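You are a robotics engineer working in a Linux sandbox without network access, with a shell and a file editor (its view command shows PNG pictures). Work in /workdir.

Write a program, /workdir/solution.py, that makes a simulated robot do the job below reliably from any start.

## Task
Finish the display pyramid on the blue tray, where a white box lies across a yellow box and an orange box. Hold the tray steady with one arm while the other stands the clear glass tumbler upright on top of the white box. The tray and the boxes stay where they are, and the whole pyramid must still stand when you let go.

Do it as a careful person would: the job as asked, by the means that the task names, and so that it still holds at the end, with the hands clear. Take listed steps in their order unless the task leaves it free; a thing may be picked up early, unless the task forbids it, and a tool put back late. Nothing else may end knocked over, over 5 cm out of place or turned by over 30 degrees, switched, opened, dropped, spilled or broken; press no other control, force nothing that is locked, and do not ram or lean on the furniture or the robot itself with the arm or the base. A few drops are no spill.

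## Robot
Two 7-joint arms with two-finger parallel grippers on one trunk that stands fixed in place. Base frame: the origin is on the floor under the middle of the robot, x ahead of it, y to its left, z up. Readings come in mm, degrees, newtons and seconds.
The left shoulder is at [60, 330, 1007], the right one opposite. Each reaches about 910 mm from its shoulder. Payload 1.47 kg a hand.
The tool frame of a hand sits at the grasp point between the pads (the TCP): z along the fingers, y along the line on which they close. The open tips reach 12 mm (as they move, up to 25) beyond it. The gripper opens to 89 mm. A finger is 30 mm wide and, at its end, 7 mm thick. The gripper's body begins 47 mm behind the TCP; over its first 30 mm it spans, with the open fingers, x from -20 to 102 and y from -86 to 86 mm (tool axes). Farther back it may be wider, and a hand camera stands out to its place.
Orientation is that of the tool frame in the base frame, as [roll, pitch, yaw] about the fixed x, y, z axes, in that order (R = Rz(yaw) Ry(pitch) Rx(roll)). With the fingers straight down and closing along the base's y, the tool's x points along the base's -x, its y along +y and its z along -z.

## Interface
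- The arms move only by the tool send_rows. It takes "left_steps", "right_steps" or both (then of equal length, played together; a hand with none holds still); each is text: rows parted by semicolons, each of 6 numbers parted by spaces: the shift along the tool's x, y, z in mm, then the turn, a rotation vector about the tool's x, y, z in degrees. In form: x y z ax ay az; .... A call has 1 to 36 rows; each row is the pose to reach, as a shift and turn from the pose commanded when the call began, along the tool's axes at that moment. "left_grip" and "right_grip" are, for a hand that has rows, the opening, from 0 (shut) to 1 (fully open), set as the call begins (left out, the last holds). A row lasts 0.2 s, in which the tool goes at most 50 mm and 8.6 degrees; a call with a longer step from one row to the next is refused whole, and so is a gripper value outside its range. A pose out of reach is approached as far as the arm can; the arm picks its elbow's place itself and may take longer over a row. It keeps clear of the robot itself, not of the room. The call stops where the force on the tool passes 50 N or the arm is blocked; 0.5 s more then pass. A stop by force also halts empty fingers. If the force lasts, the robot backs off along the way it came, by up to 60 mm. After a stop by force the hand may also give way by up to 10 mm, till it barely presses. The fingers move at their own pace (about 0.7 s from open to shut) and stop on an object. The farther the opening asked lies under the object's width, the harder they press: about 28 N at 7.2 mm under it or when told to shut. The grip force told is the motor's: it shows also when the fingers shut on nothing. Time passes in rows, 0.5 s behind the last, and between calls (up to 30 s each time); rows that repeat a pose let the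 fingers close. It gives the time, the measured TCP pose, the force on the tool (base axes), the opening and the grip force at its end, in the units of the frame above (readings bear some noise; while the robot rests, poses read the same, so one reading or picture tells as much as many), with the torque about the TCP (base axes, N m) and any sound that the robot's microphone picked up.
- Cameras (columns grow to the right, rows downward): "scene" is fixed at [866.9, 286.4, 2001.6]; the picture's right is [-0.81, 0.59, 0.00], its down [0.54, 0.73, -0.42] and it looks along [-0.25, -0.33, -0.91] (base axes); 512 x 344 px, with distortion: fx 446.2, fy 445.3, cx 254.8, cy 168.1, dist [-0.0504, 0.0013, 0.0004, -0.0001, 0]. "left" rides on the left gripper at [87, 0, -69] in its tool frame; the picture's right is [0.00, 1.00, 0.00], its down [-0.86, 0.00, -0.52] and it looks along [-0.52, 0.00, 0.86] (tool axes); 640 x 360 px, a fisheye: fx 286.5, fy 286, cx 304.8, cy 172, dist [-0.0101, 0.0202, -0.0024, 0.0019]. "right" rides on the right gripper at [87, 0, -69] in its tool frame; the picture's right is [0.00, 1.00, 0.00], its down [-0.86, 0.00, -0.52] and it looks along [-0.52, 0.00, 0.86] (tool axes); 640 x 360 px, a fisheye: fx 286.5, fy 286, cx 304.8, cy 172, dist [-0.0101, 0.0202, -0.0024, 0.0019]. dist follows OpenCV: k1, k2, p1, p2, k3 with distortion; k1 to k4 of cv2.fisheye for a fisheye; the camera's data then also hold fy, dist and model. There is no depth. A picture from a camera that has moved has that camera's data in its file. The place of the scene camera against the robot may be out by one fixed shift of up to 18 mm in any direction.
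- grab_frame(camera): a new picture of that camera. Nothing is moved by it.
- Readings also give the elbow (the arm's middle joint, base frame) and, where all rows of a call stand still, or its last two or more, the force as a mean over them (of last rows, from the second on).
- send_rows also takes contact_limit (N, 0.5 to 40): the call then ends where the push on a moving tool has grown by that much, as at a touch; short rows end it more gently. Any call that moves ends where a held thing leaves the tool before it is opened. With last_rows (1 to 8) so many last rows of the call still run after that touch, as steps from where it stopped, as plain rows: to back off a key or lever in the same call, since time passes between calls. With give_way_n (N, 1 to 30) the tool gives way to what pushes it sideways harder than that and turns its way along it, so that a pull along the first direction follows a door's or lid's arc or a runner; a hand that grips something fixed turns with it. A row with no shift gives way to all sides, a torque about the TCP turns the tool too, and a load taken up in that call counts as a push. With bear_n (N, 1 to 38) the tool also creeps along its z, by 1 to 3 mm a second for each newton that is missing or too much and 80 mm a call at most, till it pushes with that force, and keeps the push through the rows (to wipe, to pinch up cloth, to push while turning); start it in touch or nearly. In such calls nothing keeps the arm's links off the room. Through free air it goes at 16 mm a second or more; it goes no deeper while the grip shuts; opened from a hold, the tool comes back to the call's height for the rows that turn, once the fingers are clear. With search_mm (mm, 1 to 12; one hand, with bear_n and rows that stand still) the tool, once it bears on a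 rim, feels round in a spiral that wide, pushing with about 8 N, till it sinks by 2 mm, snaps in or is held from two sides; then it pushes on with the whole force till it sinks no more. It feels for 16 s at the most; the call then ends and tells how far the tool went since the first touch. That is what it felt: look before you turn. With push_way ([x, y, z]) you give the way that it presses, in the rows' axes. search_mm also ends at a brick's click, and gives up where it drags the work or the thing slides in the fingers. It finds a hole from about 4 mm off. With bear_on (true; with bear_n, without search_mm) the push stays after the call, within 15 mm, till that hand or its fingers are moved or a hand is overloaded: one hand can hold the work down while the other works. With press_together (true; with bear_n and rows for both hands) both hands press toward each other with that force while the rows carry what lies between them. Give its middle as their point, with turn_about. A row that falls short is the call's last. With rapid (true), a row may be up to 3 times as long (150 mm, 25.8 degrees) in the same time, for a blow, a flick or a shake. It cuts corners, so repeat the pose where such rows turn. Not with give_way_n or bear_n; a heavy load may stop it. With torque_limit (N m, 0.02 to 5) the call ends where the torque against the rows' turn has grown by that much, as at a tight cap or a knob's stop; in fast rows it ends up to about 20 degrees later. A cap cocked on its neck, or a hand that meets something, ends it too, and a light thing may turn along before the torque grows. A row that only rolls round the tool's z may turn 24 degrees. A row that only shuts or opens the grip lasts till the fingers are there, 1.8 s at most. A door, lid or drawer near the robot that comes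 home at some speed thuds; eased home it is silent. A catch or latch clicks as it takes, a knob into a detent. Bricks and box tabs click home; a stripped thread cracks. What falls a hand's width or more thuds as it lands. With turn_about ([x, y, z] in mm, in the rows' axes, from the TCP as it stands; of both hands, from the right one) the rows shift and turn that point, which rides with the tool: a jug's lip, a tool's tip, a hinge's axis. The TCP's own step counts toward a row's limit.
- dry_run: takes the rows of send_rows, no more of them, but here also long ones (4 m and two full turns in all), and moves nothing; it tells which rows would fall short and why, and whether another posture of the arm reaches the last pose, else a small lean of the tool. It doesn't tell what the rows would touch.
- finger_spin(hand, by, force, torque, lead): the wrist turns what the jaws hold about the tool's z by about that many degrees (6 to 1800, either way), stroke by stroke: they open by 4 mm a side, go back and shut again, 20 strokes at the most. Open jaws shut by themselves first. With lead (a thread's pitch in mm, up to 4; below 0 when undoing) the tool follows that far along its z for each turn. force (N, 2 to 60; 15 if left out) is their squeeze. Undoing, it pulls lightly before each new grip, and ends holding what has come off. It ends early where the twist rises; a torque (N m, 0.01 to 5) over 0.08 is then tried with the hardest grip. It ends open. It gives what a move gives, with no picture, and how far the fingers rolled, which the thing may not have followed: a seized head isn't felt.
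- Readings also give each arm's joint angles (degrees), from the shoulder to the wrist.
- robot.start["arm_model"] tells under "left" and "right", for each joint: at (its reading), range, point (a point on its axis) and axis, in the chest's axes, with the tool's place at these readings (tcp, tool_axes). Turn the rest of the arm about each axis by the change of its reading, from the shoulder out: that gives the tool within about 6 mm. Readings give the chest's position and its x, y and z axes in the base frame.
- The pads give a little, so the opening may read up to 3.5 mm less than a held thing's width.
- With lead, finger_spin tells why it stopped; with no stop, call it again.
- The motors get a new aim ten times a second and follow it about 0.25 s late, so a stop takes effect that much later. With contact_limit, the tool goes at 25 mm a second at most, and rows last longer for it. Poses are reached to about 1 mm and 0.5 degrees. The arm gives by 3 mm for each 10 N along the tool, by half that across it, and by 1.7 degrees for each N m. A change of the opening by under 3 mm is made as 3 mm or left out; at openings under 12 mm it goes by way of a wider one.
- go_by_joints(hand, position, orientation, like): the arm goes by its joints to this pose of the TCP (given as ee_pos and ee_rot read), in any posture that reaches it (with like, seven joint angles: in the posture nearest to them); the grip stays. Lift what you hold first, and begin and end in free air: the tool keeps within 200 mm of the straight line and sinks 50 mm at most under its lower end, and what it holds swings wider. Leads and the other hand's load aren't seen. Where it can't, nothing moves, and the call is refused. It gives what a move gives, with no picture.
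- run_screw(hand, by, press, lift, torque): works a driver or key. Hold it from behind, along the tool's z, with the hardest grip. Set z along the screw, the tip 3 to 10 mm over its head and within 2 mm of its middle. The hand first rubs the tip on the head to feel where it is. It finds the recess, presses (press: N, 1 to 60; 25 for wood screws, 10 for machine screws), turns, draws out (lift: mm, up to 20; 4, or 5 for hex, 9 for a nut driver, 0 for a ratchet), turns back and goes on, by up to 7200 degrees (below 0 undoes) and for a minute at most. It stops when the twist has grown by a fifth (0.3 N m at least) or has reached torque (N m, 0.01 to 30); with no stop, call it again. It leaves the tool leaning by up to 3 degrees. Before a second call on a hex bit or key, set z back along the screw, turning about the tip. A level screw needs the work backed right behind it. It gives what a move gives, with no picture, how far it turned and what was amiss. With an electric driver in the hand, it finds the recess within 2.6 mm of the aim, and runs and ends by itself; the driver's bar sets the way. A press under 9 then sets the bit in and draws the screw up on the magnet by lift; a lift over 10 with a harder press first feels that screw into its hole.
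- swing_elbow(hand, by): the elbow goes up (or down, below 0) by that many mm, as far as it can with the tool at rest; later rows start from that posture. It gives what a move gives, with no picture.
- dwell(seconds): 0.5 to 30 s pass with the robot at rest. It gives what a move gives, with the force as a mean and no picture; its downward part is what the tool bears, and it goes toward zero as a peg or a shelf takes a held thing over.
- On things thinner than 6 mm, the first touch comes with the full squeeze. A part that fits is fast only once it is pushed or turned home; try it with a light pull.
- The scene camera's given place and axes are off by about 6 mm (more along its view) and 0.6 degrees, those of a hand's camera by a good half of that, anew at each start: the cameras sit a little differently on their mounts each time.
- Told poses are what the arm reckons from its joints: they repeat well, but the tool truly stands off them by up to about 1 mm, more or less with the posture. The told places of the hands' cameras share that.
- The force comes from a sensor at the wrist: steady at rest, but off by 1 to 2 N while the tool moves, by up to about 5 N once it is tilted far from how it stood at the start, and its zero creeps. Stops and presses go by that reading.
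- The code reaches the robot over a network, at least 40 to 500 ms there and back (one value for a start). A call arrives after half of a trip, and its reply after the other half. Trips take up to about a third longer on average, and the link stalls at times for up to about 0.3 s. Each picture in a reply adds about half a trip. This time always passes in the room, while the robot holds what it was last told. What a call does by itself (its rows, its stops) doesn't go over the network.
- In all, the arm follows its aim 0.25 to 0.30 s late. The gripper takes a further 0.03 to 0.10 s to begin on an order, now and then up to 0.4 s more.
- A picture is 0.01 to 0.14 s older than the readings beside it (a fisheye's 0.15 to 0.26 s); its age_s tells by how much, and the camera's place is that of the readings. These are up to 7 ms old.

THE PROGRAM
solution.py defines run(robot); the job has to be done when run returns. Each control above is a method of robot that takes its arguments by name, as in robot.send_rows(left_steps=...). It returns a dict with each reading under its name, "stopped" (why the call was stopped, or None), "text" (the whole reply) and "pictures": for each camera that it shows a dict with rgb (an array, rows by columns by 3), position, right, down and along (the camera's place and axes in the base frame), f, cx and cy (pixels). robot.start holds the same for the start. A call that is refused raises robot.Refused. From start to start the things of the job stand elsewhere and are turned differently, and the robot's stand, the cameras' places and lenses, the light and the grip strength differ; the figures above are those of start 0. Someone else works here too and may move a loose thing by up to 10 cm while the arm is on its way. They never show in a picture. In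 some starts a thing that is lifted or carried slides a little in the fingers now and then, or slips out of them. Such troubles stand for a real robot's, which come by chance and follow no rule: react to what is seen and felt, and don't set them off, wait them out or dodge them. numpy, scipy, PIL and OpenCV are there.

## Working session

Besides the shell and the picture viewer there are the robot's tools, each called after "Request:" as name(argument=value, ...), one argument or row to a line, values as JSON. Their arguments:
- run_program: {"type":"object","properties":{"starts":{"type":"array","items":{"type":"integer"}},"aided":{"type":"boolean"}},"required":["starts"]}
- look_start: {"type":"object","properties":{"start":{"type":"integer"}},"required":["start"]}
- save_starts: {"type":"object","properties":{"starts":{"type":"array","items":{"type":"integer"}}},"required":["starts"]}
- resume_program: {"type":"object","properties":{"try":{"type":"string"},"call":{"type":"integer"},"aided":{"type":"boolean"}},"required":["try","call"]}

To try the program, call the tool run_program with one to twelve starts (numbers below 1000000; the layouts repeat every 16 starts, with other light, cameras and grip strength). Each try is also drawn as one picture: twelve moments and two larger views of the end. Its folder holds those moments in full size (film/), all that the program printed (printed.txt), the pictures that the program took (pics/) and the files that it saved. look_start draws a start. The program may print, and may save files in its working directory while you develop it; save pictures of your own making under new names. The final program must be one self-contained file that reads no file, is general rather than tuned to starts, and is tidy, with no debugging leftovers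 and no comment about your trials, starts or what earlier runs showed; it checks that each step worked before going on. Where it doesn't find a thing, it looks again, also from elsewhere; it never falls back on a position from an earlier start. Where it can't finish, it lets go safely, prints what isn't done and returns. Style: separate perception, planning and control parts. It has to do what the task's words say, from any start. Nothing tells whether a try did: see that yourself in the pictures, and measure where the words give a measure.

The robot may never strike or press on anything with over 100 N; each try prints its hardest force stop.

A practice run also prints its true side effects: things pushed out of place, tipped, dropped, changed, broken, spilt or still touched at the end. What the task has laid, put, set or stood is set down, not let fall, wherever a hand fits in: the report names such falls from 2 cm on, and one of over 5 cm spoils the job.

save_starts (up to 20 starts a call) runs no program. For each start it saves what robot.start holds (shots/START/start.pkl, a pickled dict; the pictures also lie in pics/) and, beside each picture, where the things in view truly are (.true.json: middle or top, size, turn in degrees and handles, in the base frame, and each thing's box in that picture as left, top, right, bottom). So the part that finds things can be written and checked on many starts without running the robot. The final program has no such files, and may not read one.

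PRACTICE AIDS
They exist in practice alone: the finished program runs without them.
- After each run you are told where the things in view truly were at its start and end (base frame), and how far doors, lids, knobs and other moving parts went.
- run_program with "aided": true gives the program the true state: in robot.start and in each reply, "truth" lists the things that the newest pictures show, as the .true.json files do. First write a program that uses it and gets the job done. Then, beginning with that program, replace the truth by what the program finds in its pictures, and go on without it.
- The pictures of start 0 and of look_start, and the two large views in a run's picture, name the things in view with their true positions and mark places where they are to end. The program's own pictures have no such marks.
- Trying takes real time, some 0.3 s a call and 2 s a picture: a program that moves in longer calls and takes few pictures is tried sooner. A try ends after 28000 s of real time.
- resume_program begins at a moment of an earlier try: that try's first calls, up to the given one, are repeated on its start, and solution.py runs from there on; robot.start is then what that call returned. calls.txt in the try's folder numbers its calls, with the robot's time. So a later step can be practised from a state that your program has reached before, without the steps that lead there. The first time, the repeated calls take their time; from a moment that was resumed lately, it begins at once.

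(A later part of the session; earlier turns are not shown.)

Request:
run_program(
  starts=[0,12,8,4],
  aided=true,
)

```text
start 0: the program ran to its end; ended at 53 s after 46 calls; force stops 0; side effects: none; picture: runs/004_start0/film.png
truly, at the start (base frame, mm): stock tray middle [750.0, -200.0, 737.0], turned -90.0 degrees; tumbler middle [614.0, 130.0, 766.0], turned 81.0 degrees; valve box middle [750.0, -220.0, 741.0], turned 0.0 degrees; lid middle [650.0, -650.0, 930.0], turned -90.0 degrees; valve box lid middle [750.0, -223.0, 758.0], turned to -0.0 degrees (shut 0.0, open 170.0); box of 30 mm screws middle [690.0, -130.0, 745.0], turned -90.0 degrees; paper bag middle [660.0, 400.0, 796.0]; water bottle middle [650.0, -650.0, 826.0], turned -90.0 degrees
truly, at the end (base frame, mm): stock tray middle [750.0, -199.0, 737.0], turned -90.0 degrees; tumbler middle [750.0, -222.0, 805.0], turned 46.0 degrees; valve box middle [750.0, -220.0, 741.0], turned 0.0 degrees; valve box lid middle [750.0, -223.0, 758.0], turned to -0.0 degrees (shut 0.0, open 170.0); box of 30 mm screws middle [690.0, -129.0, 745.0], turned -90.0 degrees; box of 40 mm screws middle [810.0, -129.0, 745.0], turned -90.0 degrees; kitchen scale tare button middle [824.0, 285.0, 739.0], slid to -0.0 (shut 0.0, open 2.0); lid middle [650.0, -650.0, 930.0], turned -90.0 degrees; paper bag middle [660.0, 400.0, 796.0]; water bottle middle [650.0, -650.0, 826.0], turned -90.0 degrees
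truly, parts that move: valve box lid turns from 0 (shut) to 170 (open) degrees: -0 at the start, -0 to -0 on the way, -0 at the end; kitchen scale tare button slides from 0 (shut) to 2 (open) mm: -0 at the start, -0 to -0 on the way, -0 at the end
9 0.0 T [625.0, 32.0, 766.0] 0 [750.0, -200.0, 737.0]  []
pre 14.9 [583.3, 5.4, 846.7] F [0.1, 0.8, -1.1] w 88.9 0.0 T [625.0, 32.0, 766.0] 0 [750.0, -200.0, 737.0]  []
in 18.8 [623.1, 29.9, 791.4] F [-0.1, 0.6, -1.1] w 88.9 0.1 T [625.0, 32.0, 766.0] 0 [750.0, -200.0, 737.0]  []
close 20.1 [623.6, 30.8, 792.0] F [0.5, 0.8, 0.4] w 79.3 27.7 T [625.0, 32.0, 766.0] 0 [750.0, -200.0, 737.0]  []
dwell 21.2 [623.6, 30.7, 792.0] F [0.05, 1.03, -0.21] w 79.3 27.8 T [625.0, 32.0, 766.0] 0 [750.0, -200.0, 737.0]  []
lift 22.8 [622.7, 30.1, 856.2] F [0.2, 0.8, -4.0] w 79.3 28.0 T [624.0, 32.0, 830.0] 0 [750.0, -200.0, 737.0]  []
dwell 23.9 [622.9, 30.5, 856.8] F [0.26, 0.79, -3.81] w 79.3 27.4 T [624.0, 32.0, 831.0] 0 [750.0, -200.0, 737.0]  []
carry 27.2 [748.2, -221.6, 854.1] F [0.0, 0.3, -3.7] w 79.3 27.8 T [750.0, -221.0, 828.0] 0 [750.0, -200.0, 737.0]  []
Lhover 31.8 [644.0, -21.1, 861.7] F [0.0, 0.0, 0.8] w 35.6 0.1 T [750.0, -221.0, 828.0] 0 [750.0, -200.0, 737.0]  []
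Ldown1 33.3 [665.2, -20.6, 792.1] F [0.2, -0.3, 0.7] w 35.6 0.0 T [750.0, -221.0, 828.0] 0 [750.0, -200.0, 737.0]  []
Ldown 35.5 [664.6, -21.4, 760.2] F [-0.2, 0.0, 0.9] w 35.6 0.1 T [750.0, -221.0, 828.0] 0 [750.0, -200.0, 737.0]  []
Lclose 36.7 [664.4, -21.7, 760.4] F [-0.8, 0.6, 0.9] w 3.1 25.3 T [750.0, -221.0, 828.0] 0 [750.0, -199.0, 737.0]  []
Ldwell 37.9 [664.4, -21.7, 760.4] F [-0.99, 0.76, 0.81] w 3.1 25.4 T [750.0, -221.0, 828.0] 0 [750.0, -199.0, 737.0]  []
dwell 39.5 [748.1, -221.9, 854.2] F [0.04, -0.03, -3.48] w 79.3 27.9 T [750.0, -221.0, 828.0] 0 [750.0, -199.0, 737.0]  []
down 42.8 [748.1, -223.4, 830.9] F [-0.1, -0.2, -2.5] w 79.3 27.4 T [750.0, -223.0, 805.0] 0 [750.0, -199.0, 737.0] stopped in row 13 (right hand): the force on the tool changed by as much as was asked; the []
dwell 43.9 [748.3, -222.7, 831.0] F [0.0, -0.13, -3.48] w 79.3 28.1 T [750.0, -222.0, 805.0] 0 [750.0, -199.0, 737.0]  []
open 45.5 [747.9, -222.2, 830.9] F [-0.01, -0.06, -1.42] w 88.4 0.0 T [750.0, -222.0, 805.0] 0 [750.0, -199.0, 737.0]  []
back 47.0 [698.5, -230.7, 885.7] F [0.2, -0.3, -1.3] w 88.4 0.0 T [750.0, -222.0, 805.0] 0 [750.0, -199.0, 737.0]  []
back2 48.7 [639.3, -240.0, 945.6] F [0.0, 0.0, -1.0] w 88.4 0.0 T [750.0, -222.0, 805.0] 0 [750.0, -199.0, 737.0]  []
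Lopen 50.2 [664.5, -21.7, 760.4] F [0.06, 0.22, 0.83] w 35.9 0.1 T [750.0, -222.0, 805.0] 0 [750.0, -199.0, 737.0]  []
Lup 52.1 [614.7, -1.3, 910.6] F [0.0, 0.2, 0.9] w 35.9 0.0 T [750.0, -222.0, 805.0] 0 [750.0, -199.0, 737.0]  []

start 12: the program ran to its end; ended at 53 s after 46 calls; force stops 0; side effects: none; picture: runs/004_start12/film.png
truly, at the start (base frame, mm): stock tray middle [750.0, -100.0, 737.0], turned -90.0 degrees; tumbler middle [570.0, 345.0, 766.0], turned -108.0 degrees; valve box middle [750.0, -120.0, 741.0], turned 0.0 degrees; box of 30 mm screws middle [690.0, -30.0, 745.0], turned -90.0 degrees; valve box lid middle [750.0, -123.0, 758.0], turned to -0.0 degrees (shut 0.0, open 170.0); paper bag middle [660.0, 500.0, 796.0]
truly, at the end (base frame, mm): stock tray middle [750.0, -101.0, 737.0], turned -90.0 degrees; tumbler middle [604.0, 285.0, 766.0], turned -106.0 degrees; valve box middle [750.0, -121.0, 741.0], turned 0.0 degrees; valve box lid middle [750.0, -124.0, 758.0], turned to -0.0 degrees (shut 0.0, open 170.0); box of 30 mm screws middle [690.0, -31.0, 745.0], turned -90.0 degrees; box of 40 mm screws middle [810.0, -31.0, 745.0], turned -90.0 degrees; kitchen scale tare button middle [824.0, 385.0, 739.0], slid to -0.0 (shut 0.0, open 2.0); lid middle [650.0, -550.0, 930.0], turned -90.0 degrees; water bottle middle [650.0, -550.0, 826.0], turned -90.0 degrees; paper bag middle [660.0, 500.0, 796.0]
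truly, parts that move: valve box lid turns from 0 (shut) to 170 (open) degrees: -0 at the start, -0 to -0 on the way, -0 at the end; kitchen scale tare button slides from 0 (shut) to 2 (open) mm: -0 at the start, -0 to -0 on the way, -0 at the end
 [604.0, 284.0, 766.0] 0 [750.0, -100.0, 737.0]  []
pre 14.6 [570.2, 247.0, 847.1] F [-1.2, -0.1, -0.5] w 88.8 0.0 T [604.0, 284.0, 766.0] 0 [750.0, -100.0, 737.0]  []
in 18.4 [603.0, 282.2, 791.8] F [-1.1, -0.2, -0.1] w 88.8 0.0 T [604.0, 284.0, 766.0] 0 [750.0, -100.0, 737.0]  []
close 19.7 [602.9, 282.2, 791.2] F [-1.7, 0.0, -0.5] w 77.6 27.7 T [605.0, 284.0, 766.0] 0 [750.0, -100.0, 737.0]  []
dwell 21.0 [602.9, 282.2, 791.3] F [-1.86, 0.3, -0.48] w 77.6 27.9 T [605.0, 284.0, 766.0] 0 [750.0, -100.0, 737.0]  []
lift 22.5 [603.1, 282.3, 858.0] F [-1.2, 0.1, -0.1] w 66.8 0.0 T [604.0, 285.0, 766.0] 0 [750.0, -100.0, 737.0] stopped in row 3 (right hand): the held thing left the tool; the commanded pose is now the []
dwell 23.6 [603.1, 282.3, 858.0] F [-1.24, 0.04, -0.2] w 66.8 0.2 T [604.0, 285.0, 766.0] 0 [750.0, -100.0, 737.0]  []
carry 28.1 [748.2, -122.7, 855.6] F [-1.7, -0.7, 0.2] w 66.8 0.0 T [604.0, 285.0, 766.0] 0 [750.0, -100.0, 737.0]  []
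Lhover 31.9 [645.1, 78.0, 861.6] F [-0.3, -0.2, -0.1] w 35.6 0.1 T [604.0, 285.0, 766.0] 0 [750.0, -100.0, 737.0]  []
Ldown1 33.4 [664.8, 80.2, 792.4] F [-0.3, -0.1, 0.3] w 35.6 0.0 T [604.0, 285.0, 766.0] 0 [750.0, -100.0, 737.0]  []
Ldown 35.6 [665.1, 78.6, 759.5] F [-0.2, -0.1, 0.1] w 35.6 0.1 T [604.0, 285.0, 766.0] 0 [750.0, -100.0, 737.0]  []
Lclose 36.7 [665.2, 79.0, 759.6] F [-0.5, 1.1, -0.1] w 2.8 25.7 T [604.0, 285.0, 766.0] 0 [750.0, -100.0, 737.0]  []
Ldwell 37.8 [665.2, 79.0, 759.6] F [-0.44, 1.28, -0.03] w 2.8 25.1 T [604.0, 285.0, 766.0] 0 [750.0, -100.0, 737.0]  []
dwell 39.3 [748.1, -122.6, 855.3] F [-1.5, -0.8, -0.14] w 66.8 0.1 T [604.0, 285.0, 766.0] 0 [750.0, -101.0, 737.0]  []
down 43.2 [748.8, -122.7, 825.4] F [-1.2, -1.0, 0.2] w 66.8 0.0 T [604.0, 285.0, 766.0] 0 [750.0, -101.0, 737.0]  []
dwell 44.3 [748.8, -122.6, 825.6] F [-1.34, -1.04, 0.12] w 66.8 0.0 T [604.0, 285.0, 766.0] 0 [750.0, -101.0, 737.0]  []
open 45.8 [748.7, -122.6, 825.5] F [-1.41, -1.12, 0.12] w 88.8 0.0 T [604.0, 285.0, 766.0] 0 [750.0, -101.0, 737.0]  []
back 47.3 [700.8, -136.9, 880.4] F [-1.7, -0.8, -0.3] w 88.8 0.0 T [604.0, 285.0, 766.0] 0 [750.0, -101.0, 738.0]  []
back2 48.7 [643.5, -155.2, 940.1] F [-1.4, -0.9, -0.4] w 88.8 0.2 T [604.0, 285.0, 766.0] 0 [750.0, -101.0, 737.0]  []
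Lopen 50.2 [665.2, 78.5, 759.6] F [-0.21, -0.06, -0.1] w 36.0 0.1 T [604.0, 285.0, 766.0] 0 [750.0, -101.0, 737.0]  []
Lup 52.1 [615.1, 99.2, 910.3] F [-0.2, -0.1, 0.0] w 36.0 0.1 T [604.0, 285.0, 766.0] 0 [750.0, -101.0, 737.0]  []

start 8: the program ran to its end; ended at 56 s after 42 calls; force stops 0; side effects: none; picture: runs/004_start8/film.png
truly, at the start (base frame, mm): stock tray middle [800.0, -150.0, 737.0], turned -90.0 degrees; tumbler middle [657.0, 164.0, 766.0], turned -92.0 degrees; valve box middle [800.0, -170.0, 741.0], turned 0.0 degrees; box of 30 mm screws middle [740.0, -80.0, 745.0], turned -90.0 degrees
truly, at the end (base frame, mm): stock tray middle [800.0, -150.0, 737.0], turned -90.0 degrees; tumbler middle [803.0, -171.0, 805.0], turned -116.0 degrees; valve box middle [800.0, -170.0, 741.0], turned 0.0 degrees; valve box lid middle [800.0, -173.0, 758.0], turned to -0.0 degrees (shut 0.0, open 170.0); box of 30 mm screws middle [740.0, -80.0, 745.0], turned -90.0 degrees; box of 40 mm screws middle [860.0, -80.0, 745.0], turned -90.0 degrees; kitchen scale tare button middle [874.0, 335.0, 739.0], slid to -0.0 (shut 0.0, open 2.0); paper bag middle [710.0, 450.0, 796.0]; water bottle middle [700.0, -600.0, 826.0], turned -90.0 degrees
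truly, parts that move: valve box lid turns from 0 (shut) to 170 (open) degrees: -0 at the start, -0 to -0 on the way, -0 at the end; kitchen scale tare button slides from 0 (shut) to 2 (open) mm: -0 at the start, -0 to -0 on the way, -0 at the end
657.0, 164.0, 766.0] 0 [800.0, -150.0, 737.0]  []
pre 12.8 [619.0, 131.8, 847.0] F [0.0, -0.2, -0.4] w 88.7 0.0 T [657.0, 164.0, 766.0] 0 [800.0, -150.0, 737.0]  []
in 17.0 [656.0, 163.7, 792.3] F [0.0, 0.6, -0.6] w 88.7 0.1 T [657.0, 164.0, 766.0] 0 [800.0, -150.0, 737.0]  []
close 18.6 [654.6, 163.2, 791.9] F [0.8, 0.2, -0.2] w 77.5 27.6 T [657.0, 164.0, 766.0] 0 [800.0, -150.0, 737.0]  []
dwell 19.9 [654.6, 163.2, 791.9] F [0.32, 0.05, -0.05] w 77.5 28.0 T [657.0, 164.0, 766.0] 0 [800.0, -150.0, 737.0]  []
lift 21.7 [656.1, 161.7, 856.6] F [0.1, -0.4, -3.2] w 77.5 27.7 T [658.0, 163.0, 830.0] 0 [800.0, -150.0, 737.0]  []
dwell 23.0 [656.4, 162.2, 856.9] F [-0.23, -0.03, -3.14] w 77.5 27.7 T [658.0, 163.0, 831.0] 0 [800.0, -150.0, 737.0]  []
carry 27.3 [798.1, -172.1, 854.2] F [-0.1, 0.2, -3.0] w 77.5 27.5 T [803.0, -171.0, 822.0] 1 [800.0, -150.0, 737.0]  []
Lhover 31.9 [695.7, 30.1, 861.6] F [0.2, 0.2, 0.0] w 35.5 0.1 T [803.0, -171.0, 822.0] 1 [800.0, -150.0, 737.0]  []
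Ldown1 33.8 [715.4, 28.6, 792.2] F [0.6, -0.1, 0.1] w 35.5 0.0 T [803.0, -171.0, 822.0] 1 [800.0, -150.0, 737.0]  []
Ldown 36.3 [714.9, 28.6, 760.6] F [0.3, 0.2, 0.2] w 35.5 0.0 T [803.0, -171.0, 822.0] 1 [800.0, -150.0, 737.0]  []
Lclose 37.5 [714.7, 28.6, 760.5] F [0.0, 0.4, 0.1] w 2.9 26.0 T [803.0, -171.0, 822.0] 1 [800.0, -150.0, 737.0]  []
Ldwell 38.8 [714.8, 28.6, 760.5] F [0.2, 0.38, 0.14] w 2.9 25.2 T [803.0, -171.0, 822.0] 1 [800.0, -150.0, 737.0]  []
dwell 41.0 [798.1, -172.3, 854.1] F [-0.38, -0.03, -3.06] w 77.5 27.7 T [803.0, -171.0, 822.0] 1 [800.0, -150.0, 737.0]  []
down 43.8 [798.2, -172.5, 837.3] F [-0.4, 0.3, -2.5] w 77.5 28.0 T [803.0, -172.0, 805.0] 1 [800.0, -150.0, 737.0] stopped in row 10 (right hand): the force on the tool changed by as much as was asked; the []
dwell 45.1 [798.3, -172.4, 837.5] F [-0.34, 0.27, -3.01] w 77.5 28.1 T [803.0, -172.0, 805.0] 1 [800.0, -150.0, 737.0]  []
open 46.9 [797.5, -172.0, 837.6] F [-0.31, 0.32, -0.57] w 88.7 0.0 T [803.0, -171.0, 805.0] 0 [800.0, -150.0, 737.0]  []
back 48.8 [749.4, -181.9, 892.6] F [0.1, 0.5, -0.6] w 88.7 0.0 T [803.0, -171.0, 805.0] 0 [800.0, -150.0, 737.0]  []
back2 50.6 [690.5, -194.6, 952.0] F [0.0, 0.1, -0.9] w 88.7 0.1 T [803.0, -171.0, 805.0] 0 [800.0, -150.0, 737.0]  []
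Lopen 52.6 [714.8, 28.6, 760.4] F [0.42, 0.1, 0.11] w 35.9 0.0 T [803.0, -171.0, 805.0] 0 [800.0, -150.0, 737.0]  []
Lup 54.6 [664.6, 48.6, 910.1] F [0.5, -0.2, -0.1] w 35.9 0.1 T [803.0, -171.0, 805.0] 0 [800.0, -150.0, 737.0]  []

start 4: the program ran to its end; ended at 50 s after 42 calls; force stops 0; side effects: none; picture: runs/004_start4/film.png
truly, at the start (base frame, mm): stock tray middle [750.0, -150.0, 737.0], turned -90.0 degrees; tumbler middle [641.0, 100.0, 766.0], turned 102.0 degrees; valve box middle [750.0, -170.0, 741.0], turned 0.0 degrees; box of 30 mm screws middle [690.0, -80.0, 745.0], turned -90.0 degrees; valve box lid middle [750.0, -173.0, 758.0], turned to -0.0 degrees (shut 0.0, open 170.0)
truly, at the end (base frame, mm): stock tray middle [750.0, -150.0, 737.0], turned -90.0 degrees; tumbler middle [751.0, -171.0, 805.0], turned 78.0 degrees; valve box middle [750.0, -170.0, 741.0], turned 0.0 degrees; valve box lid middle [750.0, -173.0, 758.0], turned to -0.0 degrees (shut 0.0, open 170.0); box of 30 mm screws middle [690.0, -80.0, 745.0], turned -90.0 degrees; box of 40 mm screws middle [810.0, -80.0, 745.0], turned -90.0 degrees; kitchen scale tare button middle [824.0, 335.0, 739.0], slid to -0.0 (shut 0.0, open 2.0); lid middle [650.0, -600.0, 930.0], turned -90.0 degrees; paper bag middle [660.0, 450.0, 796.0]; water bottle middle [650.0, -600.0, 826.0], turned -90.0 degrees
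truly, parts that move: valve box lid turns from 0 (shut) to 170 (open) degrees: -0 at the start, -0 to -0 on the way, -0 at the end; kitchen scale tare button slides from 0 (shut) to 2 (open) mm: -0 at the start, -0 to -0 on the way, -0 at the end
641.0, 100.0, 766.0] 0 [750.0, -150.0, 737.0]  []
pre 10.6 [601.1, 70.7, 847.9] F [0.5, -0.4, 0.4] w 88.7 0.0 T [641.0, 100.0, 766.0] 0 [750.0, -150.0, 737.0]  []
in 14.5 [639.1, 98.5, 791.6] F [0.3, 0.0, -0.2] w 88.7 0.0 T [641.0, 100.0, 766.0] 0 [750.0, -150.0, 737.0]  []
close 16.1 [638.9, 98.2, 791.6] F [0.2, -0.3, 0.2] w 79.2 27.9 T [641.0, 100.0, 766.0] 0 [750.0, -150.0, 737.0]  []
dwell 17.3 [638.8, 98.2, 791.6] F [0.07, -0.65, 0.41] w 79.2 28.0 T [641.0, 100.0, 766.0] 0 [750.0, -150.0, 737.0]  []
lift 19.0 [639.0, 99.4, 857.1] F [0.5, -0.2, -2.7] w 79.2 27.8 T [641.0, 101.0, 831.0] 0 [750.0, -150.0, 737.0]  []
dwell 20.2 [639.2, 99.4, 857.0] F [0.36, -0.29, -2.76] w 79.2 27.8 T [641.0, 101.0, 831.0] 0 [750.0, -150.0, 737.0]  []
carry 23.8 [747.8, -172.6, 854.4] F [0.4, -0.1, -2.6] w 79.2 28.0 T [750.0, -172.0, 829.0] 0 [750.0, -150.0, 737.0]  []
Lhover 28.0 [644.3, 27.7, 862.9] F [0.3, -0.1, -0.1] w 35.5 0.1 T [750.0, -172.0, 829.0] 0 [750.0, -150.0, 737.0]  []
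Ldown1 29.7 [665.9, 29.1, 792.8] F [-0.3, -0.4, -0.2] w 35.5 0.1 T [750.0, -172.0, 829.0] 0 [750.0, -150.0, 737.0]  []
Ldown 32.0 [664.7, 28.8, 759.3] F [0.0, -0.1, 0.1] w 35.5 0.1 T [750.0, -172.0, 829.0] 0 [750.0, -150.0, 737.0]  []
Lclose 33.1 [664.5, 28.6, 759.2] F [-0.4, -0.6, 0.2] w 2.7 25.5 T [750.0, -172.0, 829.0] 0 [750.0, -150.0, 737.0]  []
Ldwell 34.3 [664.5, 28.6, 759.2] F [-0.79, -0.6, 0.02] w 2.7 24.8 T [750.0, -172.0, 829.0] 0 [750.0, -150.0, 737.0]  []
dwell 36.0 [748.0, -172.6, 854.6] F [0.51, -0.04, -2.67] w 79.2 28.7 T [750.0, -172.0, 829.0] 0 [750.0, -150.0, 737.0]  []
down 39.3 [748.3, -172.5, 830.5] F [0.7, 0.1, -1.9] w 79.2 28.1 T [751.0, -172.0, 805.0] 0 [750.0, -150.0, 737.0] stopped in row 13 (right hand): the force on the tool changed by as much as was asked; the []
dwell 40.5 [748.4, -172.5, 830.7] F [0.59, -0.01, -2.44] w 79.2 28.3 T [751.0, -172.0, 805.0] 0 [750.0, -150.0, 737.0]  []
open 42.1 [748.4, -172.5, 830.7] F [0.6, -0.01, -0.42] w 88.4 0.1 T [751.0, -171.0, 805.0] 0 [750.0, -150.0, 737.0]  []
back 43.7 [698.7, -184.4, 885.2] F [0.8, 0.0, -0.1] w 88.4 0.1 T [751.0, -171.0, 805.0] 0 [750.0, -150.0, 737.0]  []
back2 45.2 [640.6, -197.4, 944.5] F [0.8, 0.1, 0.5] w 88.4 0.0 T [751.0, -171.0, 805.0] 0 [750.0, -150.0, 737.0]  []
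Lopen 47.0 [664.8, 28.7, 759.2] F [-0.01, -0.23, 0.03] w 36.0 0.0 T [751.0, -171.0, 805.0] 0 [750.0, -150.0, 737.0]  []
Lup 48.9 [614.1, 49.4, 909.4] F [-0.1, 0.0, -0.4] w 36.0 0.1 T [751.0, -171.0, 805.0] 0 [750.0, -150.0, 737.0]  []
```

```bash
cd /workdir; cat > dev/sheet.py <<'EOF'
import pickle,sys,cv2,numpy as np
L=pickle.load(open(sys.argv[1]+'/log.pkl','rb'))
want=sys.argv[2].split(',')
ims=[]
for tag,r in L:
    for c,p in r.get('pictures',{}).items():
        if tag in want and c!='scene':
            im=p['rgb'][...,::-1].copy(); cv2.putText(im,tag+' '+c,(5,15),0,0.5,(0,255,255),1); ims.append(im)
if len(ims)%2: ims.append(ims[0]*0)
cv2.imwrite('/workdir/dev/sheet.png',np.vstack([np.hstack(ims[i:i+2]) for i in range(0,len(ims),2)]))
EOF
python3 dev/sheet.py runs/004_start0 hover,pre,in,closed,lifted,carried; cp dev/sheet.png dev/sheet1.png; python3 dev/sheet.py runs/004_start0 lhover,ldown1,held,down,back,back2,end
```

```text
(no output)
```

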